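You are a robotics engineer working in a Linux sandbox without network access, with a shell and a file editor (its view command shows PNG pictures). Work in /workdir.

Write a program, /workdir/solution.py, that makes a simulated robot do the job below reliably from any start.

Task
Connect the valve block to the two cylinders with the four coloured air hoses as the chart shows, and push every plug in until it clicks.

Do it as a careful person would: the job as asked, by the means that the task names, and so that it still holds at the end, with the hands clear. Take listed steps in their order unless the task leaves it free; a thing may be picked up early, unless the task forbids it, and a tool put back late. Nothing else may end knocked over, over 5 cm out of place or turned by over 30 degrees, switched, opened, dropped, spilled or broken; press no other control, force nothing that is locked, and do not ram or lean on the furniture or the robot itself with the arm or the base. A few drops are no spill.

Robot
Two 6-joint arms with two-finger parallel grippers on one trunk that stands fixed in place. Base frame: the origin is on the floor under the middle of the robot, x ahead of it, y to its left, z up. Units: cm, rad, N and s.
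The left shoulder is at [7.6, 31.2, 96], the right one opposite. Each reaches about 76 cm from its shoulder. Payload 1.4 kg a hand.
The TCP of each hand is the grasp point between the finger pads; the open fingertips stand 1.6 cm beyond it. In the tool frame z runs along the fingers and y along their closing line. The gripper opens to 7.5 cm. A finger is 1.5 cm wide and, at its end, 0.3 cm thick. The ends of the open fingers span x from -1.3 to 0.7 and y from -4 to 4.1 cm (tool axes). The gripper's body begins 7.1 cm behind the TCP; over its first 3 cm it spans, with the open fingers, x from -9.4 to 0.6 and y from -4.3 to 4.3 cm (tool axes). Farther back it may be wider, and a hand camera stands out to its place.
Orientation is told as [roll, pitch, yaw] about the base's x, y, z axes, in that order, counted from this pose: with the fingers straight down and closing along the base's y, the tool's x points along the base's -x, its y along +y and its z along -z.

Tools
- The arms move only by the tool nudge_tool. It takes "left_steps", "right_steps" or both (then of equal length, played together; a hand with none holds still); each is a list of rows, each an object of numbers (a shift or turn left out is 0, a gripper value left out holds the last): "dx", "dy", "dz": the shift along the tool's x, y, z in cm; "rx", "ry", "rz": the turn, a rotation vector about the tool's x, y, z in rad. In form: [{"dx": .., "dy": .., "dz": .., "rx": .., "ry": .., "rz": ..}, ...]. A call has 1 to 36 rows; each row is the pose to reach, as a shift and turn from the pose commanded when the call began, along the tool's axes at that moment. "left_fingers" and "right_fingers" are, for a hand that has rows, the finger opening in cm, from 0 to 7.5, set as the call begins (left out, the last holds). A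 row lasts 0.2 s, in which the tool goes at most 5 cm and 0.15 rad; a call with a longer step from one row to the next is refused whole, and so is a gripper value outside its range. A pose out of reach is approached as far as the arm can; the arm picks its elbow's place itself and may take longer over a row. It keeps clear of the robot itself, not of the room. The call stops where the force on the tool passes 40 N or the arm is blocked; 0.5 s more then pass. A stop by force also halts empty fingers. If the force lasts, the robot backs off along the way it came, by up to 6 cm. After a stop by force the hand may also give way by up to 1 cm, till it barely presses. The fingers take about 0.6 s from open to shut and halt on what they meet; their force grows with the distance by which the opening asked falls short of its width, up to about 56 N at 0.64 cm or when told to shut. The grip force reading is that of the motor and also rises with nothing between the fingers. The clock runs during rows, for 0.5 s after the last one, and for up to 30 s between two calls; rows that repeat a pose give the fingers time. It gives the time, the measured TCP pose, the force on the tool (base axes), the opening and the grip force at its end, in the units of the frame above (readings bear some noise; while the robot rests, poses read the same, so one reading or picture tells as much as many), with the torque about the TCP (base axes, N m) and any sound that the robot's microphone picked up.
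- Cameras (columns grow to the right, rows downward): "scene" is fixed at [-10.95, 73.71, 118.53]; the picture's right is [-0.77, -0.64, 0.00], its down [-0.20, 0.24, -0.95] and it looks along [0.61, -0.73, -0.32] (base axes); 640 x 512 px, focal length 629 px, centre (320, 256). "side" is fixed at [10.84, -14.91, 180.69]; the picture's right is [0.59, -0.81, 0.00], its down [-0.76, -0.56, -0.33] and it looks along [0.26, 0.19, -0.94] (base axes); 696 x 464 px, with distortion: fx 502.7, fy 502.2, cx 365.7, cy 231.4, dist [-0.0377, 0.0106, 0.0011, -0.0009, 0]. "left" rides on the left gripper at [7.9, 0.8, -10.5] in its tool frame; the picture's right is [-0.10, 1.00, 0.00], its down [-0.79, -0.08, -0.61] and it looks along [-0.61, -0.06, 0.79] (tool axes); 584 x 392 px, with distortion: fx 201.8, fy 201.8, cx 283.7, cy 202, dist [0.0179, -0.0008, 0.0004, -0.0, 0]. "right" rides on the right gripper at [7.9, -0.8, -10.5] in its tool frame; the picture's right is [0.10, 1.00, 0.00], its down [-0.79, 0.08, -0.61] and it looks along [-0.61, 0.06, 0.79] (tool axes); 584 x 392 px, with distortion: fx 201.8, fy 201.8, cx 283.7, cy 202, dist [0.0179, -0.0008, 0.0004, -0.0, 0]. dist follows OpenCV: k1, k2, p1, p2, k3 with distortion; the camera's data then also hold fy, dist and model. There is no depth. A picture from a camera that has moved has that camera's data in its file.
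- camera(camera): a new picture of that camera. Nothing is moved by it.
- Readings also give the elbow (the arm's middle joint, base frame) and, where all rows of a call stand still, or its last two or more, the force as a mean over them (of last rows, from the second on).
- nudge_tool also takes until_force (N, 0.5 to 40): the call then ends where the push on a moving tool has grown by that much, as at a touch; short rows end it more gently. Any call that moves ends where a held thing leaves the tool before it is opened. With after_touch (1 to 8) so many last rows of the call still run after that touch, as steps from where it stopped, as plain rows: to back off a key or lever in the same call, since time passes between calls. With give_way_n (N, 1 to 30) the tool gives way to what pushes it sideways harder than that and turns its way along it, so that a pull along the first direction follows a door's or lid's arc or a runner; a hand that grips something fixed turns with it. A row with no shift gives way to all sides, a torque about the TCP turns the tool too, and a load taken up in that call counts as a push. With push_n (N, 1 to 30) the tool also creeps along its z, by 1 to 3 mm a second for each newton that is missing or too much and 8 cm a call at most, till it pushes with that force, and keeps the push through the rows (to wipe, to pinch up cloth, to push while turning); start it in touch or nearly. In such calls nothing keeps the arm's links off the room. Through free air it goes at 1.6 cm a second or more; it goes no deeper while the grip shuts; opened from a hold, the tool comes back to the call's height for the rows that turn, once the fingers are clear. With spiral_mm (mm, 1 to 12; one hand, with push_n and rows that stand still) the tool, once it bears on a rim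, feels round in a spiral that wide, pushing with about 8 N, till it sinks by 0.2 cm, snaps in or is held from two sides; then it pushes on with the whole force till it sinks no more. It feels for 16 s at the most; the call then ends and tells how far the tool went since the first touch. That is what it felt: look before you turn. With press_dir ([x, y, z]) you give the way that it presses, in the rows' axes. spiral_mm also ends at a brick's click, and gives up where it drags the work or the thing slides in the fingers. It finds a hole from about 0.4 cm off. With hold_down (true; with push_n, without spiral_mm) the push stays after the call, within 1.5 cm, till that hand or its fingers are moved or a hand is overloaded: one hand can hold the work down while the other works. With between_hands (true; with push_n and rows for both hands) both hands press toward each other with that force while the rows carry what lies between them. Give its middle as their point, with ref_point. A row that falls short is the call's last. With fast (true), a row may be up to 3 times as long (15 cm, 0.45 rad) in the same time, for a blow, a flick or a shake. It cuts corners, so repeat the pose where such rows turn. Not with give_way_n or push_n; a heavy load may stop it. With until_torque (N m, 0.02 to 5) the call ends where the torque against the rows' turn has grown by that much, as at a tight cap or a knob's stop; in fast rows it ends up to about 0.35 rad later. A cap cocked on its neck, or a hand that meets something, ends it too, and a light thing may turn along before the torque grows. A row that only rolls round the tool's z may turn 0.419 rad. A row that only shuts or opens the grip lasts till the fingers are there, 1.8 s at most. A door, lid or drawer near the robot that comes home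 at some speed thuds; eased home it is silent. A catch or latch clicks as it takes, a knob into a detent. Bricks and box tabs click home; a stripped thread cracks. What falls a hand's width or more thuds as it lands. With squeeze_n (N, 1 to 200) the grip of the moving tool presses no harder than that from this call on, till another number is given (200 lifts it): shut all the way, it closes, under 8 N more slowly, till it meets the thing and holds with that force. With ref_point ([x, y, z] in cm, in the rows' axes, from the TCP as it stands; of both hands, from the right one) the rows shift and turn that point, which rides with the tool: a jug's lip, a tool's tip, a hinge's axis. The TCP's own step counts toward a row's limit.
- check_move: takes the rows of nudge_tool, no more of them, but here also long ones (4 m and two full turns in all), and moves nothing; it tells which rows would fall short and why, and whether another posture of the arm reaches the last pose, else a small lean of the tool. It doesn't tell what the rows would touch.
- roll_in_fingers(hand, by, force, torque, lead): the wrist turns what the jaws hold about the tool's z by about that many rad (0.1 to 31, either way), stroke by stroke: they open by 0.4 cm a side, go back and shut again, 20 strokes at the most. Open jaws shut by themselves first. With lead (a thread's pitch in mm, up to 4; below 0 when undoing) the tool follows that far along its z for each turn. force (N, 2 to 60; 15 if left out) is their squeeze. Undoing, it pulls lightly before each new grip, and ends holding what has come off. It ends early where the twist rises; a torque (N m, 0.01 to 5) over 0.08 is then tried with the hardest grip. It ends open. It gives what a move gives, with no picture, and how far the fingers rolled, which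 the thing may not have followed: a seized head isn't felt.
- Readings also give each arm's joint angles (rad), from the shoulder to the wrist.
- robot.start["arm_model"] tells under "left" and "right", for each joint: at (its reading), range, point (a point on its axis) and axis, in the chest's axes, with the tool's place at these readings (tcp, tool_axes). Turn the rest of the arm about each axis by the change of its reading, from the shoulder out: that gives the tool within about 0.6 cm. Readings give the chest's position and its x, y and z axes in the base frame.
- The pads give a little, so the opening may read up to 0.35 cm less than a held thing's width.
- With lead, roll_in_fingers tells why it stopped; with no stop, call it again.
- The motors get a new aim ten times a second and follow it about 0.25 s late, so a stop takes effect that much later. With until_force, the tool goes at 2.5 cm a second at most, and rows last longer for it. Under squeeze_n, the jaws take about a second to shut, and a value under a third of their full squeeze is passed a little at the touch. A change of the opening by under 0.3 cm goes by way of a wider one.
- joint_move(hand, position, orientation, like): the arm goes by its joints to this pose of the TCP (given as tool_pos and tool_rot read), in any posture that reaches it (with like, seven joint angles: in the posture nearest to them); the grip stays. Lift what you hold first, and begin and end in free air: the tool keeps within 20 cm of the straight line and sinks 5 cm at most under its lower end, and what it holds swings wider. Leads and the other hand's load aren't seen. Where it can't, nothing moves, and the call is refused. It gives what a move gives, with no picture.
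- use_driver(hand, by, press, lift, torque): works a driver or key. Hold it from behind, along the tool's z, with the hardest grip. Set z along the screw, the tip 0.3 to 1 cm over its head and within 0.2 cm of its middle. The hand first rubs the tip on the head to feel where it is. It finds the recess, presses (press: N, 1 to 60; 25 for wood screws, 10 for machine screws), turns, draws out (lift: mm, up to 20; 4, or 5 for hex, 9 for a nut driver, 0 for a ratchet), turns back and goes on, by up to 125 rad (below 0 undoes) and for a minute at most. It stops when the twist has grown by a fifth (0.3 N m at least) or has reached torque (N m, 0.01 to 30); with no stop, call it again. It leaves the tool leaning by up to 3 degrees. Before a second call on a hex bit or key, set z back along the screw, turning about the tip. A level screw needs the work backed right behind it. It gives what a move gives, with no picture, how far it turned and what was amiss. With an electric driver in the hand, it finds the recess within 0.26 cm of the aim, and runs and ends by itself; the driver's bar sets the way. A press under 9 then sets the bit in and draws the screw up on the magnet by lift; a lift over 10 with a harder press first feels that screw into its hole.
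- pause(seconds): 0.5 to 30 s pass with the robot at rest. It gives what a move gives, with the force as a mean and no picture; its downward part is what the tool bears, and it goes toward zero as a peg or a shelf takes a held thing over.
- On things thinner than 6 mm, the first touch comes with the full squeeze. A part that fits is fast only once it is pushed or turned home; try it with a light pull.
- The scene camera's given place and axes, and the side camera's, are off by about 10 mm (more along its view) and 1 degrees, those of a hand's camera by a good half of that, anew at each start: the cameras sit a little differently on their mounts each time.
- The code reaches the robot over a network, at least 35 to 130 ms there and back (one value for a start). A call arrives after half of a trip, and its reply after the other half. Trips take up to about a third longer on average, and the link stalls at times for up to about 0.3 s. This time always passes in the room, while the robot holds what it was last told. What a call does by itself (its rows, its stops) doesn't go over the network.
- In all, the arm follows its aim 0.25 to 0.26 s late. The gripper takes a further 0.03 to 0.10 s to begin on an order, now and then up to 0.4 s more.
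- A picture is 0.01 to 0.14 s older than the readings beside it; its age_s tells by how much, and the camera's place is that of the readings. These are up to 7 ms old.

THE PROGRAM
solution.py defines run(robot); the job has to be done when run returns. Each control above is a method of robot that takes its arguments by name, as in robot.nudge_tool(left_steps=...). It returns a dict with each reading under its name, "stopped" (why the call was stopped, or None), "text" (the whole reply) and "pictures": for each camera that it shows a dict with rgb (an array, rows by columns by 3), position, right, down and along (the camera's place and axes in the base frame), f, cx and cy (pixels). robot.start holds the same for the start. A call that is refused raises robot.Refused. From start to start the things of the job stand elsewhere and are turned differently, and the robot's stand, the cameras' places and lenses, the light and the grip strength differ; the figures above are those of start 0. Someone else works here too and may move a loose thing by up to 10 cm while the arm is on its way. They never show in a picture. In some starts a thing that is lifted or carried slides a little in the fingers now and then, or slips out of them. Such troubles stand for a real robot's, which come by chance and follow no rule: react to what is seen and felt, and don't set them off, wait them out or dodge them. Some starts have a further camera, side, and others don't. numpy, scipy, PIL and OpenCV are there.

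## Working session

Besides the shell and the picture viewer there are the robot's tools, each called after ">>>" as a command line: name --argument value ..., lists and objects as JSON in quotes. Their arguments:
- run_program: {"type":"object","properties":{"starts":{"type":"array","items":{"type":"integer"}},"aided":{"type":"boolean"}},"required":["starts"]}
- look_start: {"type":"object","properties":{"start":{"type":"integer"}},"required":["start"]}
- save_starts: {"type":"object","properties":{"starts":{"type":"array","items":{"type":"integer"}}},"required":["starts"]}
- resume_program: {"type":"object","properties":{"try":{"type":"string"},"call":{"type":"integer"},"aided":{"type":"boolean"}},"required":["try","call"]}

Start 0 reads:
time: 0.0
left_tool_pos: [25.1, 47.88, 100.51]
left_tool_rot: [0.021, 0.002, 0.0]
left_force: [-0.7, 0.3, -0.3]
left_ft_torque: [-0.02, -0.01, 0.0]
left_grip_width: 7.5
left_grasp_force: 0.1
left_joint angles: [-0.641, 0.082, 0.0, 1.641, 1.407, 1.588, -0.641]
left_elbow: [9.16, 32.54, 122.19]
right_tool_pos: [27.04, -44.84, 100.45]
right_tool_rot: [-0.019, 0.007, 0.0]
right_force: [-0.3, 0.2, -0.6]
right_ft_torque: [0.02, -0.02, 0.07]
right_grip_width: 7.52
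right_grasp_force: 0.1
right_joint angles: [-0.517, 0.084, 0.0, 1.642, 1.412, 1.592, -0.517]
right_elbow: [9.82, -32.28, 122.32]
chest position: [-0.0, 0.0, 96.0]
chest axes: [[1.0, 0.0, 0.0], [0.0, 1.0, 0.0], [0.0, 0.0, 1.0]]
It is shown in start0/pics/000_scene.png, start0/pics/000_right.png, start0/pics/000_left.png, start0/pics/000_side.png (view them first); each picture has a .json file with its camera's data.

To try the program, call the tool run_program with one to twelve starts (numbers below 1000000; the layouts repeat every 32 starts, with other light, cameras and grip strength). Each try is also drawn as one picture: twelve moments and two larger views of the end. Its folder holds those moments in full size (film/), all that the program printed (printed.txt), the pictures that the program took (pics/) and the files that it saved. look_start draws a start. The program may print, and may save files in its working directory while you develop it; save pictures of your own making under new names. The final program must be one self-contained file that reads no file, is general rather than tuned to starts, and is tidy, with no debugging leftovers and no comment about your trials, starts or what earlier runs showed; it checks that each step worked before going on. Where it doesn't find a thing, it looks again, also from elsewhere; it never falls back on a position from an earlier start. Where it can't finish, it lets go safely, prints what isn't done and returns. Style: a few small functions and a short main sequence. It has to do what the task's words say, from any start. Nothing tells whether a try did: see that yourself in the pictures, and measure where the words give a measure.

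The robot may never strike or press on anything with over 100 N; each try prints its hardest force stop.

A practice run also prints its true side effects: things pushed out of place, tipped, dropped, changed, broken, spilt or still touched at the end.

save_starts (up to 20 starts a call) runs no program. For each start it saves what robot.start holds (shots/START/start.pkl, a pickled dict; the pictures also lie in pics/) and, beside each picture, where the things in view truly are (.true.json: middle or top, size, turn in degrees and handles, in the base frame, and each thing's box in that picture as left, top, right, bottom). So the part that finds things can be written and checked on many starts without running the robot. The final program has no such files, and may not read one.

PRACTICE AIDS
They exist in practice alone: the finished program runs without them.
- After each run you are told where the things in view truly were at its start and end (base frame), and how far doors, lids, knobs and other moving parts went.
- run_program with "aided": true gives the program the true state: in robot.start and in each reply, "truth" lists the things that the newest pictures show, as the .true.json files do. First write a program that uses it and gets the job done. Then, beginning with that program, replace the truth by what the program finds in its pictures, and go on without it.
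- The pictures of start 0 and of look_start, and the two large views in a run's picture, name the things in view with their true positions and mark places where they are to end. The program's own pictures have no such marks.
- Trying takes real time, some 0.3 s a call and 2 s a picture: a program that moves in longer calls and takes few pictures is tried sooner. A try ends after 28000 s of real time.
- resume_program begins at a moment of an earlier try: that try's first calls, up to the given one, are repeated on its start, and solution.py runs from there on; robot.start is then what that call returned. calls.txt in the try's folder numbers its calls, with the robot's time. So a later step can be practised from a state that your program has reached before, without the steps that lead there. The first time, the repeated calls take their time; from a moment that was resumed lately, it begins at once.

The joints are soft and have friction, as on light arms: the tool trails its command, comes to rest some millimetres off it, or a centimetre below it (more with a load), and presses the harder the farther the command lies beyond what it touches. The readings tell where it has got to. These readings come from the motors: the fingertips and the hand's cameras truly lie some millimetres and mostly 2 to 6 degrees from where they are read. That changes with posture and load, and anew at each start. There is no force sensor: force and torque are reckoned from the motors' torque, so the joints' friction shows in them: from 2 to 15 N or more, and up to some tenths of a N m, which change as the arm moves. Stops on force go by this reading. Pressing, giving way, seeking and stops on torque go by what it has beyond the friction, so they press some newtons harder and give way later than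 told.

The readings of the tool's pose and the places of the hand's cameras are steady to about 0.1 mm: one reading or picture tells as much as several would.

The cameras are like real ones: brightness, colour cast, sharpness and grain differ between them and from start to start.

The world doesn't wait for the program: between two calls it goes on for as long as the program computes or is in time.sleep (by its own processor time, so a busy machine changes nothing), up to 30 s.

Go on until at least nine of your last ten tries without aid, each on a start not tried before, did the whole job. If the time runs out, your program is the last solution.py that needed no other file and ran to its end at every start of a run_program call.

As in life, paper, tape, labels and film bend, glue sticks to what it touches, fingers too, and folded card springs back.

```bash
cd /workdir; ls -laR . | head -50; for f in start0/pics/*.json; do echo $f; cat $f; echo; done; nproc; free -g; python3 -c "import cv2, scipy, numpy; print(cv2.__version__, scipy.__version__, numpy.__version__)"; python3 --version
```

```text
.:
total 16
drwxr-xr-x  4 agent agent 4096 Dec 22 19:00 .
drwxr-xr-x 22 root  root  4096 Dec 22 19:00 ..
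drwxr-xr-x  2 agent agent 4096 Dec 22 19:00 pics
drwxr-xr-x  3 agent agent 4096 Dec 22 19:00 start0

./pics:
total 8
drwxr-xr-x 2 agent agent 4096 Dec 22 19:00 .
drwxr-xr-x 4 agent agent 4096 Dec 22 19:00 ..

./start0:
total 12
drwxr-xr-x 3 agent agent 4096 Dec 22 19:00 .
drwxr-xr-x 4 agent agent 4096 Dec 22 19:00 ..
drwxr-xr-x 2 agent agent 4096 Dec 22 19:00 pics

./start0/pics:
total 1452
drwxr-xr-x 2 agent agent   4096 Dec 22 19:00 .
drwxr-xr-x 3 agent agent   4096 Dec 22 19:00 ..
-rw-r--r-- 1 agent agent    270 Jan  1  1970 000_left.json
-rw-r--r-- 1 agent agent 262390 Jan  1  1970 000_left.png
-rw-r--r-- 1 agent agent    270 Jan  1  1970 000_right.json
-rw-r--r-- 1 agent agent 272893 Jan  1  1970 000_right.png
-rw-r--r-- 1 agent agent    197 Jan  1  1970 000_scene.json
-rw-r--r-- 1 agent agent 461240 Jan  1  1970 000_scene.png
-rw-r--r-- 1 agent agent    274 Jan  1  1970 000_side.json
-rw-r--r-- 1 agent agent 456495 Jan  1  1970 000_side.png
start0/pics/000_left.json
{"position": [17.17, 48.41, 110.95], "right": [0.0952, 0.9952, 0.0207], "down": [0.7876, -0.088, 0.61], "along": [0.6089, -0.0417, -0.7922], "f": 201.8, "cx": 283.7, "cy": 202.0, "fy": 201.8, "dist": [0.0179, -0.0008, 0.0004, -0.0, 0], "model": "radial", "age_s": 0.028}
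start0/pics/000_right.json
{"position": [19.18, -45.33, 110.92], "right": [-0.0985, 0.995, -0.0185], "down": [0.7908, 0.0896, 0.6054], "along": [0.604, 0.045, -0.7957], "f": 201.8, "cx": 283.7, "cy": 202.0, "fy": 201.8, "dist": [0.0179, -0.0008, 0.0004, -0.0, 0], "model": "radial", "age_s": 0.03}
start0/pics/000_scene.json
{"position": [-10.95, 73.71, 118.53], "right": [-0.7702, -0.6378, 0.0], "down": [-0.2012, 0.243, -0.9489], "along": [0.6052, -0.7309, -0.3155], "f": 628.6, "cx": 320.0, "cy": 256.0, "age_s": 0.066}
start0/pics/000_side.json
{"position": [10.84, -14.91, 180.69], "right": [0.5879, -0.8089, 0.0], "down": [-0.7644, -0.5556, -0.327], "along": [0.2645, 0.1923, -0.945], "f": 502.7, "cx": 365.7, "cy": 231.4, "fy": 502.2, "dist": [-0.0377, 0.0106, 0.0011, -0.0009, 0], "model": "radial", "age_s": 0.109}
2
               total        used        free      shared  buff/cache   available
Mem:               3           0           3           0           0           3
Swap:              0           0           0
4.12.0 1.16.1 2.3.5
Python 3.13.15
```

View /workdir/start0/pics/000_scene.png

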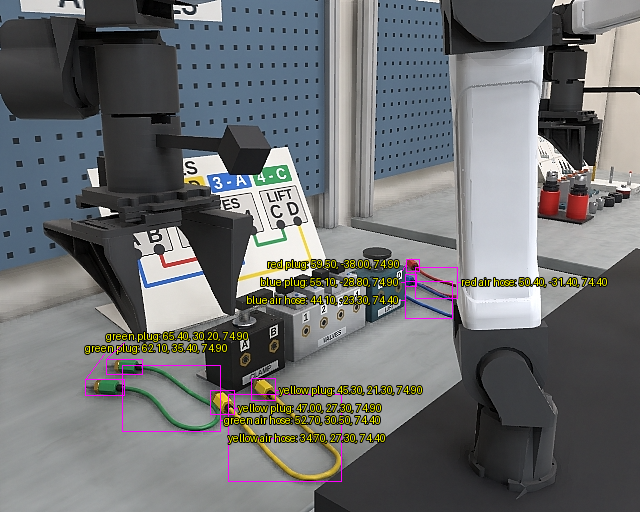

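View /workdir/start0/pics/000_side.png

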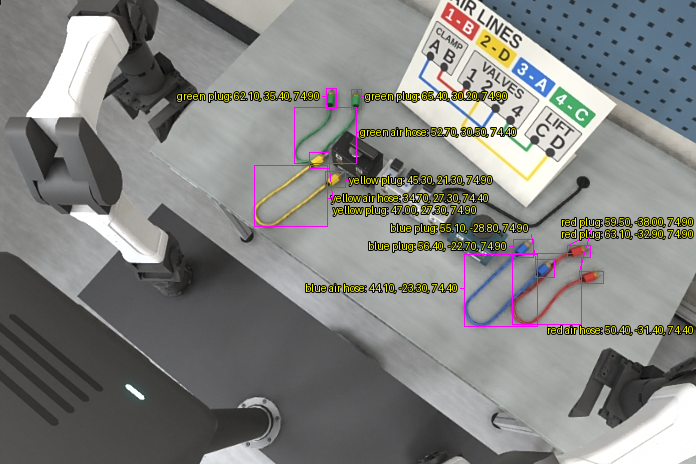

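View /workdir/start0/pics/000_left.png

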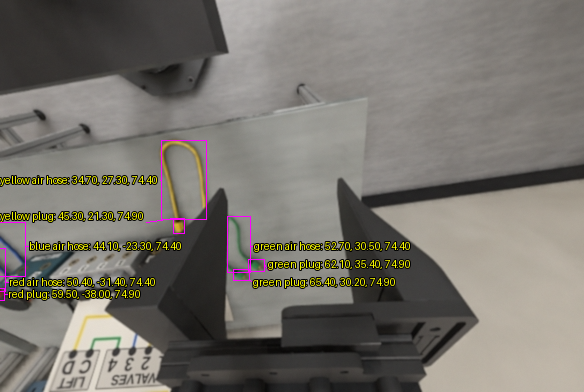

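View /workdir/start0/pics/000_right.png

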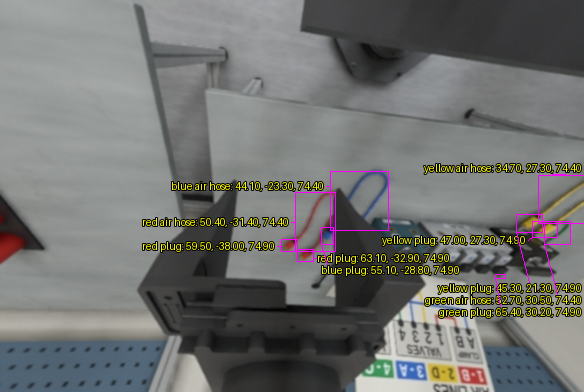

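>>> save_starts --starts '[0,1,2,3,4,5,6,7,8,9,10,11,12,13,14,15,16,17,18,19]'

```text
shots/0: start.pkl, pics/000_scene.true.json, pics/000_right.true.json, pics/000_left.true.json, pics/000_side.true.json
shots/1: start.pkl, pics/000_scene.true.json, pics/000_right.true.json, pics/000_left.true.json, pics/000_side.true.json
shots/2: start.pkl, pics/000_scene.true.json, pics/000_right.true.json, pics/000_left.true.json, pics/000_side.true.json
shots/3: start.pkl, pics/000_scene.true.json, pics/000_right.true.json, pics/000_left.true.json, pics/000_side.true.json
shots/4: start.pkl, pics/000_scene.true.json, pics/000_right.true.json, pics/000_left.true.json, pics/000_side.true.json
shots/5: start.pkl, pics/000_scene.true.json, pics/000_right.true.json, pics/000_left.true.json, pics/000_side.true.json
shots/6: start.pkl, pics/000_scene.true.json, pics/000_right.true.json, pics/000_left.true.json, pics/000_side.true.json
shots/7: start.pkl, pics/000_scene.true.json, pics/000_right.true.json, pics/000_left.true.json, pics/000_side.true.json
shots/8: start.pkl, pics/000_scene.true.json, pics/000_right.true.json, pics/000_left.true.json, pics/000_side.true.json
shots/9: start.pkl, pics/000_scene.true.json, pics/000_right.true.json, pics/000_left.true.json, pics/000_side.true.json
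shots/10: start.pkl, pics/000_scene.true.json, pics/000_right.true.json, pics/000_left.true.json, pics/000_side.true.json
shots/11: start.pkl, pics/000_scene.true.json, pics/000_right.true.json, pics/000_left.true.json, pics/000_side.true.json
shots/12: start.pkl, pics/000_scene.true.json, pics/000_right.true.json, pics/000_left.true.json, pics/000_side.true.json
shots/13: start.pkl, pics/000_scene.true.json, pics/000_right.true.json, pics/000_left.true.json, pics/000_side.true.json
shots/14: start.pkl, pics/000_scene.true.json, pics/000_right.true.json, pics/000_left.true.json, pics/000_side.true.json
shots/15: start.pkl, pics/000_scene.true.json, pics/000_right.true.json, pics/000_left.true.json, pics/000_side.true.json
shots/16: start.pkl, pics/000_scene.true.json, pics/000_right.true.json, pics/000_left.true.json, pics/000_side.true.json
shots/17: start.pkl, pics/000_scene.true.json, pics/000_right.true.json, pics/000_left.true.json, pics/000_side.true.json
shots/18: start.pkl, pics/000_scene.true.json, pics/000_right.true.json, pics/000_left.true.json, pics/000_side.true.json
shots/19: start.pkl, pics/000_scene.true.json, pics/000_right.true.json, pics/000_left.true.json, pics/000_side.true.json
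```

>>> save_starts --starts '[20,21,22,23,24,25,26,27,28,29,30,31,32,33,34,35,36,37,38,39]'

```text
shots/20: start.pkl, pics/000_scene.true.json, pics/000_right.true.json, pics/000_left.true.json, pics/000_side.true.json
shots/21: start.pkl, pics/000_scene.true.json, pics/000_right.true.json, pics/000_left.true.json, pics/000_side.true.json
shots/22: start.pkl, pics/000_scene.true.json, pics/000_right.true.json, pics/000_left.true.json, pics/000_side.true.json
shots/23: start.pkl, pics/000_scene.true.json, pics/000_right.true.json, pics/000_left.true.json, pics/000_side.true.json
shots/24: start.pkl, pics/000_scene.true.json, pics/000_right.true.json, pics/000_left.true.json, pics/000_side.true.json
shots/25: start.pkl, pics/000_scene.true.json, pics/000_right.true.json, pics/000_left.true.json, pics/000_side.true.json
shots/26: start.pkl, pics/000_scene.true.json, pics/000_right.true.json, pics/000_left.true.json, pics/000_side.true.json
shots/27: start.pkl, pics/000_scene.true.json, pics/000_right.true.json, pics/000_left.true.json, pics/000_side.true.json
shots/28: start.pkl, pics/000_scene.true.json, pics/000_right.true.json, pics/000_left.true.json, pics/000_side.true.json
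shots/29: start.pkl, pics/000_scene.true.json, pics/000_right.true.json, pics/000_left.true.json, pics/000_side.true.json
shots/30: start.pkl, pics/000_scene.true.json, pics/000_right.true.json, pics/000_left.true.json, pics/000_side.true.json
shots/31: start.pkl, pics/000_scene.true.json, pics/000_right.true.json, pics/000_left.true.json, pics/000_side.true.json
shots/32: start.pkl, pics/000_scene.true.json, pics/000_right.true.json, pics/000_left.true.json, pics/000_side.true.json
shots/33: start.pkl, pics/000_scene.true.json, pics/000_right.true.json, pics/000_left.true.json, pics/000_side.true.json
shots/34: start.pkl, pics/000_scene.true.json, pics/000_right.true.json, pics/000_left.true.json, pics/000_side.true.json
shots/35: start.pkl, pics/000_scene.true.json, pics/000_right.true.json, pics/000_left.true.json, pics/000_side.true.json
shots/36: start.pkl, pics/000_scene.true.json, pics/000_right.true.json, pics/000_left.true.json, pics/000_side.true.json
shots/37: start.pkl, pics/000_scene.true.json, pics/000_right.true.json, pics/000_left.true.json, pics/000_side.true.json
shots/38: start.pkl, pics/000_scene.true.json, pics/000_right.true.json, pics/000_left.true.json, pics/000_side.true.json
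shots/39: start.pkl, pics/000_scene.true.json, pics/000_right.true.json, pics/000_left.true.json, pics/000_side.true.json
```

```bash
cd /workdir; ls -R shots/0; cat shots/0/pics/000_side.true.json; echo; python3 -c "
import pickle, pprint
d=pickle.load(open('shots/0/start.pkl','rb'))
for k,v in d.items():
    if k=='pictures':
        for c,p in v.items():
            print(c,{a:(b if a!='rgb' else b.shape) for a,b in p.items()})
    else: print(k, ':', v)
"
```

```text
shots/0:
pics
start.pkl

shots/0/pics:
000_left.json
000_left.png
000_left.true.json
000_right.json
000_right.png
000_right.true.json
000_scene.json
000_scene.png
000_scene.true.json
000_side.json
000_side.png
000_side.true.json
{"time_s": 0.0, "things": [{"name": "red air hose", "centre": [50.4, -31.4, 74.4], "corners": [[43.8, -27.8, 74.3], [42.7, -32.0, 74.3], [57.5, -36.6, 74.9], [61.0, -31.5, 74.9]], "top_z": 74.9, "box": [512, 253, 581, 324]}, {"name": "red plug", "centre": [63.1, -32.9, 74.9], "size": [1.8, 2.1, 5.4], "yaw": -5.0, "tilt": 90, "foot_top_z": [74.0, 75.8], "box": [567, 245, 590, 257]}, {"name": "red plug", "centre": [59.5, -38.0, 74.9], "size": [1.8, 2.1, 5.4], "yaw": -41.0, "tilt": 90, "foot_top_z": [74.0, 75.8], "box": [579, 271, 603, 283]}, {"name": "yellow air hose", "centre": [34.7, 27.3, 74.4], "corners": [[28.6, 31.5, 74.3], [27.3, 26.7, 74.3], [42.9, 21.9, 74.9], [44.6, 27.9, 74.9]], "top_z": 74.9, "box": [254, 165, 327, 226]}, {"name": "yellow plug", "centre": [47.0, 27.3, 74.9], "size": [1.8, 2.1, 5.4], "yaw": 42.0, "tilt": 90, "foot_top_z": [74.0, 75.8], "box": [309, 152, 329, 168]}, {"name": "yellow plug", "centre": [45.3, 21.3, 74.9], "size": [1.8, 2.1, 5.4], "yaw": -10.0, "tilt": 90, "foot_top_z": [74.0, 75.8], "box": [325, 171, 345, 187]}, {"name": "blue air hose", "centre":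 [44.1, -23.3, 74.4], "corners": [[37.9, -19.5, 74.3], [36.3, -23.7, 74.3], [52.7, -28.3, 74.9], [53.9, -22.2, 74.9]], "top_z": 74.9, "box": [464, 254, 537, 326]}, {"name": "blue plug", "centre": [56.4, -22.7, 74.9], "size": [1.8, 2.1, 5.4], "yaw": -14.0, "tilt": 90, "foot_top_z": [74.0, 75.8], "box": [513, 239, 533, 257]}, {"name": "blue plug", "centre": [55.1, -28.8, 74.9], "size": [1.8, 2.1, 5.4], "yaw": -48.0, "tilt": 90, "foot_top_z": [74.0, 75.8], "box": [535, 259, 554, 277]}, {"name": "green air hose", "centre": [52.7, 30.5, 74.4], "corners": [[60.0, 34.0, 74.9], [45.0, 33.1, 74.3], [45.3, 29.3, 74.3], [63.3, 28.8, 74.9]], "top_z": 74.9, "box": [294, 107, 356, 163]}, {"name": "green plug", "centre": [62.1, 35.4, 74.9], "size": [1.8, 2.1, 5.4], "yaw": 57.0, "tilt": 90, "foot_top_z": [74.0, 75.8], "box": [326, 88, 336, 108]}, {"name": "green plug", "centre": [65.4, 30.2, 74.9], "size": [1.8, 2.1, 5.4], "yaw": 13.0, "tilt": 90, "foot_top_z": [74.0, 75.8], "box": [351, 89, 361, 109]}]}
stopped : None
text : time: 0.0
left_tool_pos: [25.1, 47.88, 100.51]
left_tool_rot: [0.021, 0.002, 0.0]
left_force: [-0.7, 0.3, -0.3]
left_ft_torque: [-0.02, -0.01, 0.0]
left_grip_width: 7.5
left_grasp_force: 0.1
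left_joint angles: [-0.641, 0.082, 0.0, 1.641, 1.407, 1.588, -0.641]
left_elbow: [9.16, 32.54, 122.19]
right_tool_pos: [27.04, -44.84, 100.45]
right_tool_rot: [-0.019, 0.007, 0.0]
right_force: [-0.3, 0.2, -0.6]
right_ft_torque: [0.02, -0.02, 0.07]
right_grip_width: 7.52
right_grasp_force: 0.1
right_joint angles: [-0.517, 0.084, 0.0, 1.642, 1.412, 1.592, -0.517]
right_elbow: [9.82, -32.28, 122.32]
chest position: [-0.0, 0.0, 96.0]
chest axes: [[1.0, 0.0, 0.0], [0.0, 1.0, 0.0], [0.0, 0.0, 1.0]]
time : 0.0
left_tool_pos : [25.1, 47.88, 100.51]
left_tool_rot : [0.021, 0.002, 0.0]
left_force : [-0.7, 0.3, -0.3]
left_ft_torque : [-0.02, -0.01, 0.0]
left_grip_width : 7.5
left_grasp_force : 0.1
left_joint angles : [-0.641, 0.082, 0.0, 1.641, 1.407, 1.588, -0.641]
left_elbow : [9.16, 32.54, 122.19]
right_tool_pos : [27.04, -44.84, 100.45]
right_tool_rot : [-0.019, 0.007, 0.0]
right_force : [-0.3, 0.2, -0.6]
right_ft_torque : [0.02, -0.02, 0.07]
right_grip_width : 7.52
right_grasp_force : 0.1
right_joint angles : [-0.517, 0.084, 0.0, 1.642, 1.412, 1.592, -0.517]
right_elbow : [9.82, -32.28, 122.32]
chest position : [-0.0, 0.0, 96.0]
chest axes : [[1.0, 0.0, 0.0], [0.0, 1.0, 0.0], [0.0, 0.0, 1.0]]
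scene {'position': array([-10.95,  73.71, 118.53]), 'right': array([-0.7702, -0.6378,  0.    ]), 'down': array([-0.2012,  0.243 , -0.9489]), 'along': array([ 0.6052, -0.7309, -0.3155]), 'f': 628.6, 'cx': 320.0, 'cy': 256.0, 'age_s': 0.066, 'rgb': (512, 640, 3)}
right {'position': array([ 19.18, -45.33, 110.92]), 'right': array([-0.0985,  0.995 , -0.0185]), 'down': array([0.7908, 0.0896, 0.6054]), 'along': array([ 0.604 ,  0.045 , -0.7957]), 'f': 201.8, 'cx': 283.7, 'cy': 202.0, 'fy': 201.8, 'dist': array([ 0.0179, -0.0008,  0.0004, -0.    ,  0.    ]), 'model': 'radial', 'age_s': 0.03, 'rgb': (392, 584, 3)}
left {'position': array([ 17.17,  48.41, 110.95]), 'right': array([0.0952, 0.9952, 0.0207]), 'down': array([ 0.7876, -0.088 ,  0.61  ]), 'along': array([ 0.6089, -0.0417, -0.7922]), 'f': 201.8, 'cx': 283.7, 'cy': 202.0, 'fy': 201.8, 'dist': array([ 0.0179, -0.0008,  0.0004, -0.    ,  0.    ]), 'model': 'radial', 'age_s': 0.028, 'rgb': (392, 584, 3)}
side {'position': array([ 10.84, -14.91, 180.69]), 'right': array([ 0.5879, -0.8089,  0.    ]), 'down': array([-0.7644, -0.5556, -0.327 ]), 'along': array([ 0.2645,  0.1923, -0.945 ]), 'f': 502.7, 'cx': 365.7, 'cy': 231.4, 'fy': 502.2, 'dist': array([-0.0377,  0.0106,  0.0011, -0.0009,  0.    ]), 'model': 'radial', 'age_s': 0.109, 'rgb': (464, 696, 3)}
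arm_model : {'left': {'at': [-0.64123, 0.08203, 0.0, 1.64113, 1.40708, 1.58755, -0.64054], 'range': [[-2.58309, 3.01942], [-1.53589, 2.05949], [0.0, 0.0], [0.03491, 3.05433], [-1.53589, 1.53589], [0.03491, 3.10669], [-2.05949, 2.05949]], 'point': [[6.0, 30.0, -4.09], [7.6, 31.19, 0.0], [7.6, 31.19, 0.0], [9.34, 32.49, 26.31], [29.47, 47.52, 28.52], [32.7, 49.93, 21.17], [29.53, 47.64, 17.59]], 'axis': [[0.0, 0.0, -1.0], [-0.5982, 0.8013, 0.0], [0.0, 0.0, 0.0], [-0.5982, 0.8013, 0.0], [-0.5982, 0.8013, 0.0], [0.8013, 0.5982, 0.0112], [0.001, -0.0201, 0.9998]], 'slides': [False, False, False, False, False, False, False], 'tcp': [25.12, 47.9, 4.5], 'tool_axes': [[-1.0, -0.0008, 0.001], [-0.0008, 0.9998, 0.0201], [-0.001, 0.0201, -0.9998]]}, 'right': {'at': [-0.51697, 0.0843, 0.0, 1.64166, 1.41162, 1.59122, -0.51697], 'range': [[-2.58309, 3.01942], [-1.53589, 2.05949], [0.0, 0.0], [0.03491, 3.05433], [-1.53589, 1.53589], [0.03491, 3.10669], [-2.05949, 2.05949]], 'point': [[6.0, -30.0, -4.09], [7.74, -30.99, 0.0], [7.74, -30.99, 0.0], [9.67, -32.08, 26.31], [31.52, -44.51, 28.45], [34.98, -46.48, 21.06], [31.52, -44.6, 17.52]], 'axis': [[0.0, 0.0, 1.0], [0.4943, 0.8693, 0.0], [0.0, 0.0, 0.0], [0.4943, 0.8693, 0.0], [0.4943, 0.8693, 0.0], [-0.8693, 0.4943, -0.0041], [-0.0065, -0.0197, -0.9998]], 'slides': [False, False, False, False, False, False, False], 'tcp': [27.04, -44.85, 4.45], 'tool_axes': [[-1.0, 0.0002, 0.0065], [0.0001, 0.9998, -0.0197], [-0.0065, -0.0197, -0.9998]]}}
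```

```bash
cd /workdir; mkdir -p dev/out; cat > dev/mont.py <<'E'
import pickle, numpy as np, cv2, sys
def mont(ims, cols, scale=1.0):
    h=max(i.shape[0] for i in ims); w=max(i.shape[1] for i in ims)
    rows=(len(ims)+cols-1)//cols
    M=np.zeros((rows*h,cols*w,3),np.uint8)
    for k,i in enumerate(ims):
        M[k//cols*h:k//cols*h+i.shape[0],k%cols*w:k%cols*w+i.shape[1]]=i
    if scale!=1: M=cv2.resize(M,None,fx=scale,fy=scale,interpolation=cv2.INTER_AREA if scale<1 else cv2.INTER_CUBIC)
    return M
E
python3 - <<'E'
import pickle, numpy as np, cv2, sys
sys.path.insert(0,'/workdir/dev')
from mont import mont
for s in range(40):
    d=pickle.load(open(f'/workdir/shots/{s}/start.pkl','rb'))
    P=d['pictures']
    print(s, {c:(np.round(p['position']).tolist(), p['rgb'].shape[:2], p['f']) for c,p in P.items() if c in('scene','side')}, P['left']['f'],P['left']['rgb'].shape, d['left_tool_pos'], d['right_tool_pos'], d['chest position'])
for k in range(0,12,6):
    ims=[]
    for s in range(k,k+6):
        d=pickle.load(open(f'/workdir/shots/{s}/start.pkl','rb'))
        ims.append(d['pictures']['scene']['rgb'][:,:,::-1])
    cv2.imwrite(f'/workdir/dev/out/scene{k}.png',mont(ims,3))
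E
```

```text
0 {'scene': ([-11.0, 74.0, 119.0], (512, 640), 628.6), 'side': ([11.0, -15.0, 181.0], (464, 696), 502.7)} 201.8 (392, 584, 3) [25.1, 47.88, 100.51] [27.04, -44.84, 100.45] [-0.0, 0.0, 96.0]
1 {'scene': ([9.0, 86.0, 113.0], (512, 640), 640.3), 'side': ([41.0, -20.0, 190.0], (464, 696), 413.5)} 201.8 (392, 584, 3) [25.78, 9.27, 100.49] [29.31, -15.86, 100.56] [0.01, 0.01, 96.0]
2 {'scene': ([56.0, -66.0, 161.0], (512, 640), 460.5), 'side': ([18.0, -18.0, 183.0], (464, 696), 436.3)} 201.8 (392, 584, 3) [26.83, 45.44, 100.47] [25.62, -47.37, 100.49] [-0.01, 0.01, 96.01]
3 {'scene': ([47.0, 59.0, 166.0], (512, 640), 500.0), 'side': ([5.0, 100.0, 223.0], (464, 696), 616.5)} 201.8 (392, 584, 3) [28.23, 43.18, 100.38] [23.44, -48.89, 103.08] [0.02, 0.01, 96.01]
4 {'scene': ([11.0, 82.0, 119.0], (512, 640), 574.2), 'side': ([37.0, -17.0, 220.0], (464, 696), 514.6)} 201.8 (392, 584, 3) [30.81, 12.73, 100.63] [27.21, -45.12, 100.45] [-0.01, -0.02, 96.01]
5 {'scene': ([17.0, -47.0, 174.0], (512, 640), 476.5), 'side': ([15.0, 12.0, 187.0], (464, 696), 517.5)} 201.8 (392, 584, 3) [24.95, 47.68, 100.49] [27.17, -44.9, 100.4] [-0.01, 0.01, 96.0]
6 {'scene': ([1.0, 76.0, 143.0], (512, 640), 638.3), 'side': ([47.0, -9.0, 190.0], (464, 696), 422.5)} 201.8 (392, 584, 3) [29.45, 15.56, 100.64] [28.71, -42.63, 100.32] [-0.0, 0.0, 95.99]
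7 {'scene': ([10.0, 79.0, 120.0], (512, 640), 634.0), 'side': ([38.0, -13.0, 188.0], (464, 696), 398.6)} 201.8 (392, 584, 3) [26.36, 7.6, 100.58] [25.51, -47.06, 102.54] [-0.01, 0.02, 95.99]
8 {'scene': ([58.0, 78.0, 146.0], (512, 640), 596.1), 'side': ([-12.0, -67.0, 130.0], (464, 696), 587.5)} 201.8 (392, 584, 3) [26.87, 45.62, 100.49] [25.56, -47.28, 100.69] [0.02, -0.0, 96.01]
9 {'scene': ([17.0, 82.0, 121.0], (512, 640), 544.1), 'side': ([12.0, -48.0, 170.0], (464, 696), 616.5)} 201.8 (392, 584, 3) [30.26, 14.19, 100.63] [25.6, -47.4, 100.67] [0.01, 0.0, 95.99]
10 {'scene': ([13.0, -87.0, 119.0], (512, 640), 599.5), 'side': ([7.0, 76.0, 129.0], (464, 696), 538.4)} 201.8 (392, 584, 3) [30.63, 13.2, 100.64] [30.82, -13.13, 100.59] [-0.01, -0.01, 96.02]
11 {'scene': ([-0.0, 85.0, 112.0], (512, 640), 703.4), 'side': ([22.0, -8.0, 188.0], (464, 696), 470.0)} 201.8 (392, 584, 3) [31.05, 24.57, 100.58] [28.47, -42.21, 100.18] [0.01, 0.01, 96.0]
12 {'scene': ([31.0, -67.0, 166.0], (512, 640), 473.2), 'side': ([-8.0, 33.0, 166.0], (464, 696), 606.7)} 201.8 (392, 584, 3) [28.05, 43.23, 100.35] [23.83, -49.47, 100.57] [-0.0, -0.01, 96.01]
13 {'scene': ([44.0, 79.0, 149.0], (512, 640), 512.3), 'side': ([17.0, -63.0, 166.0], (464, 696), 462.9)} 201.8 (392, 584, 3) [26.69, 45.5, 100.26] [25.67, -47.17, 102.79] [0.01, -0.0, 96.0]
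14 {'scene': ([1.0, 79.0, 121.0], (512, 640), 625.2), 'side': ([15.0, -10.0, 184.0], (464, 696), 544.8)} 201.8 (392, 584, 3) [26.71, 45.56, 100.35] [30.44, -13.86, 100.58] [0.01, 0.01, 95.99]
15 {'scene': ([13.0, 86.0, 111.0], (512, 640), 703.4), 'side': ([-1.0, -67.0, 143.0], (464, 696), 590.5)} 201.8 (392, 584, 3) [26.61, 45.38, 100.37] [25.58, -47.44, 100.71] [0.0, -0.01, 96.0]
16 {'scene': ([36.0, 72.0, 152.0], (512, 640), 486.5), 'side': ([2.0, -79.0, 123.0], (464, 696), 588.9)} 201.8 (392, 584, 3) [30.6, 13.34, 100.63] [30.23, -14.66, 100.77] [-0.0, -0.01, 95.99]
17 {'scene': ([20.0, 70.0, 198.0], (512, 640), 657.7), 'side': ([19.0, 12.0, 185.0], (464, 696), 454.9)} 201.8 (392, 584, 3) [28.23, 43.01, 100.51] [23.67, -49.22, 100.44] [0.01, -0.02, 96.0]
18 {'scene': ([12.0, 46.0, 173.0], (512, 640), 496.1), 'side': ([41.0, -8.0, 192.0], (464, 696), 406.0)} 201.8 (392, 584, 3) [26.87, 45.73, 100.49] [25.48, -47.0, 102.72] [-0.01, 0.0, 96.01]
19 {'scene': ([56.0, -101.0, 174.0], (512, 640), 659.5), 'side': ([-4.0, 91.0, 174.0], (464, 696), 616.5)} 201.8 (392, 584, 3) [30.5, 14.42, 100.68] [26.96, -44.94, 100.37] [0.01, 0.01, 96.0]
20 {'scene': ([8.0, 45.0, 169.0], (512, 640), 485.3), 'side': ([39.0, -14.0, 187.0], (464, 696), 376.8)} 201.8 (392, 584, 3) [25.22, 47.75, 100.52] [27.09, -45.02, 100.34] [-0.01, 0.01, 96.02]
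21 {'scene': ([2.0, 79.0, 116.0], (512, 640), 703.4), 'side': ([-16.0, -78.0, 116.0], (464, 696), 571.9)} 201.8 (392, 584, 3) [28.29, 43.12, 100.43] [23.67, -49.13, 100.52] [0.01, -0.01, 96.01]
22 {'scene': ([-11.0, -70.0, 122.0], (512, 640), 618.6), 'side': ([6.0, 4.0, 218.0], (464, 696), 616.5)} 201.8 (392, 584, 3) [24.92, 47.77, 100.57] [27.05, -44.86, 100.33] [0.0, 0.0, 96.01]
23 {'scene': ([11.0, 44.0, 172.0], (512, 640), 700.1), 'side': ([-2.0, -77.0, 125.0], (464, 696), 616.5)} 201.8 (392, 584, 3) [26.83, 45.53, 100.45] [25.73, -47.35, 100.51] [-0.02, -0.0, 96.01]
24 {'scene': ([0.0, -85.0, 117.0], (512, 640), 703.4), 'side': ([-26.0, -85.0, 228.0], (464, 696), 616.5)} 201.8 (392, 584, 3) [26.75, 45.48, 100.53] [25.73, -47.09, 100.25] [-0.0, -0.01, 96.0]
25 {'scene': ([-8.0, -75.0, 122.0], (512, 640), 617.3), 'side': ([-5.0, 75.0, 122.0], (464, 696), 587.0)} 201.8 (392, 584, 3) [26.75, 45.52, 100.38] [25.55, -46.99, 102.94] [-0.0, 0.0, 95.99]
26 {'scene': ([-2.0, -89.0, 112.0], (512, 640), 641.3), 'side': ([27.0, -14.0, 188.0], (464, 696), 504.6)} 201.8 (392, 584, 3) [29.47, 40.91, 100.48] [21.53, -50.82, 100.48] [-0.01, 0.0, 96.0]
27 {'scene': ([33.0, -62.0, 166.0], (512, 640), 516.6), 'side': ([49.0, -10.0, 226.0], (464, 696), 562.2)} 201.8 (392, 584, 3) [30.4, 13.53, 100.63] [27.35, -45.11, 100.46] [-0.0, 0.0, 95.99]
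28 {'scene': ([-6.0, 76.0, 123.0], (512, 640), 680.2), 'side': ([43.0, 7.0, 191.0], (464, 696), 385.8)} 201.8 (392, 584, 3) [30.34, 13.47, 100.62] [25.59, -47.11, 100.46] [-0.02, -0.01, 96.01]
29 {'scene': ([28.0, -53.0, 171.0], (512, 640), 526.1), 'side': ([5.0, 81.0, 119.0], (464, 696), 616.5)} 201.8 (392, 584, 3) [26.83, 45.58, 100.53] [25.5, -46.9, 100.45] [-0.0, 0.01, 96.0]
30 {'scene': ([7.0, 69.0, 148.0], (512, 640), 688.6), 'side': ([21.0, -19.0, 187.0], (464, 696), 485.2)} 201.8 (392, 584, 3) [26.2, 7.63, 100.66] [25.21, -46.94, 100.64] [0.0, -0.01, 96.0]
31 {'scene': ([62.0, -35.0, 219.0], (512, 640), 662.3), 'side': ([-10.0, -68.0, 140.0], (464, 696), 570.4)} 201.8 (392, 584, 3) [26.78, 45.5, 100.35] [30.76, -13.26, 100.57] [0.0, -0.02, 96.01]
32 {'scene': ([40.0, -78.0, 143.0], (512, 640), 532.6), 'side': ([19.0, 13.0, 184.0], (464, 696), 481.6)} 201.8 (392, 584, 3) [25.08, 48.0, 100.5] [27.11, -44.88, 100.45] [0.01, -0.0, 95.99]
33 {'scene': ([8.0, 86.0, 110.0], (512, 640), 634.4), 'side': ([17.0, 16.0, 186.0], (464, 696), 474.9)} 201.8 (392, 584, 3) [25.75, 9.09, 100.53] [25.45, -47.04, 102.83] [0.01, 0.01, 96.0]
34 {'scene': ([14.0, 50.0, 168.0], (512, 640), 703.4), 'side': ([18.0, -88.0, 119.0], (464, 696), 531.6)} 201.8 (392, 584, 3) [26.92, 45.44, 100.54] [30.5, -13.56, 100.58] [-0.01, 0.01, 96.0]
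35 {'scene': ([33.0, 54.0, 169.0], (512, 640), 525.4), 'side': ([15.0, -53.0, 169.0], (464, 696), 582.1)} 201.8 (392, 584, 3) [28.11, 43.1, 100.37] [23.59, -49.15, 100.55] [-0.0, 0.0, 95.99]
36 {'scene': ([3.0, 69.0, 139.0], (512, 640), 568.3), 'side': ([23.0, 21.0, 181.0], (464, 696), 408.0)} 201.8 (392, 584, 3) [29.65, 15.25, 100.64] [27.08, -44.87, 100.36] [0.0, 0.01, 96.0]
37 {'scene': ([-2.0, 81.0, 130.0], (512, 640), 700.0), 'side': ([15.0, -14.0, 186.0], (464, 696), 457.1)} 201.8 (392, 584, 3) [25.19, 47.92, 100.39] [27.27, -44.97, 100.33] [0.02, 0.01, 96.0]
38 {'scene': ([58.0, -101.0, 171.0], (512, 640), 703.4), 'side': ([-7.0, -69.0, 128.0], (464, 696), 616.5)} 201.8 (392, 584, 3) [22.99, 49.95, 100.62] [28.59, -42.49, 100.35] [-0.0, -0.0, 96.01]
39 {'scene': ([18.0, 84.0, 111.0], (512, 640), 657.5), 'side': ([23.0, 18.0, 183.0], (464, 696), 394.0)} 201.8 (392, 584, 3) [26.17, 7.49, 100.61] [25.65, -47.38, 100.35] [-0.0, 0.01, 96.0]
```

View /workdir/dev/out/scene0.png

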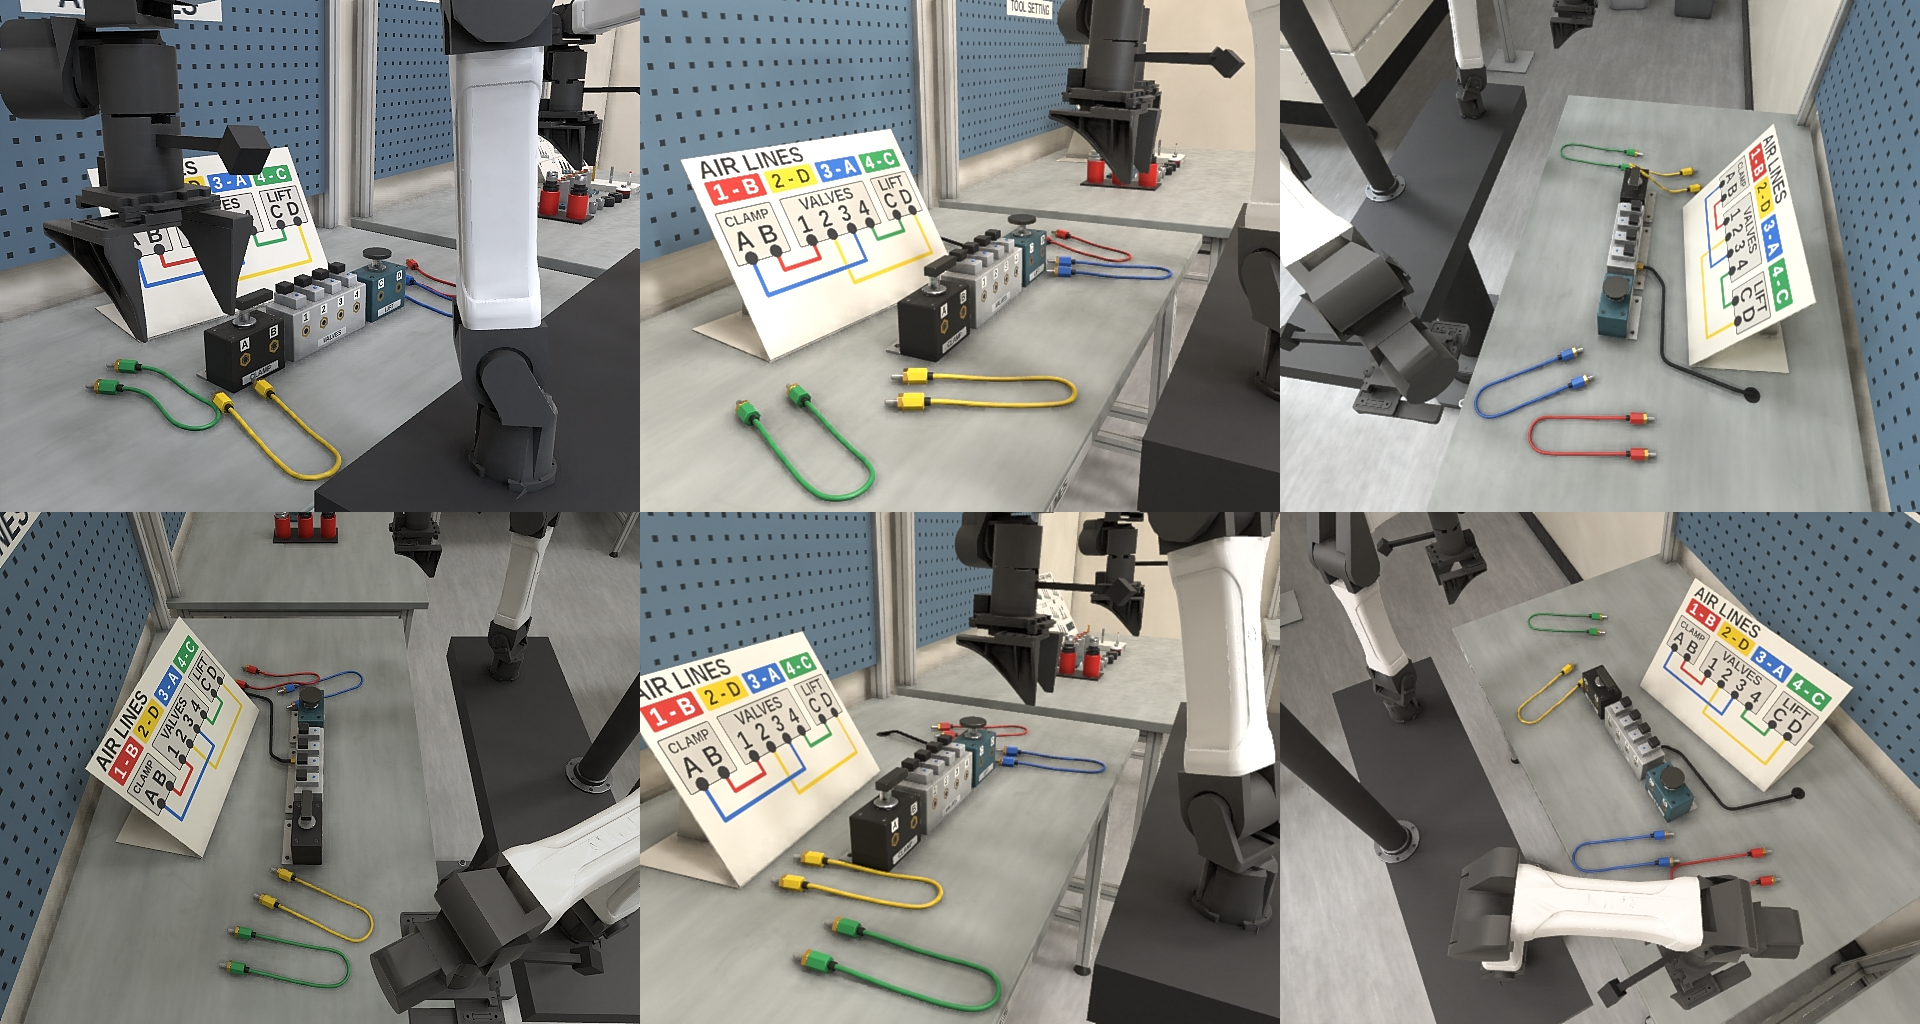

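```bash
cd /workdir; python3 - <<'E'
import pickle, numpy as np, cv2, sys
sys.path.insert(0,'/workdir/dev')
from mont import mont
for k in range(6,40,12):
    ims=[]
    for s in range(k,min(k+12,40)):
        d=pickle.load(open(f'/workdir/shots/{s}/start.pkl','rb'))
        i=d['pictures']['scene']['rgb'][:,:,::-1].copy()
        cv2.putText(i,str(s),(10,40),0,1.3,(0,0,255),3)
        ims.append(i)
    cv2.imwrite(f'/workdir/dev/out/scene{k}.png',mont(ims,4,0.75))
E
```

```text
(no output)
```

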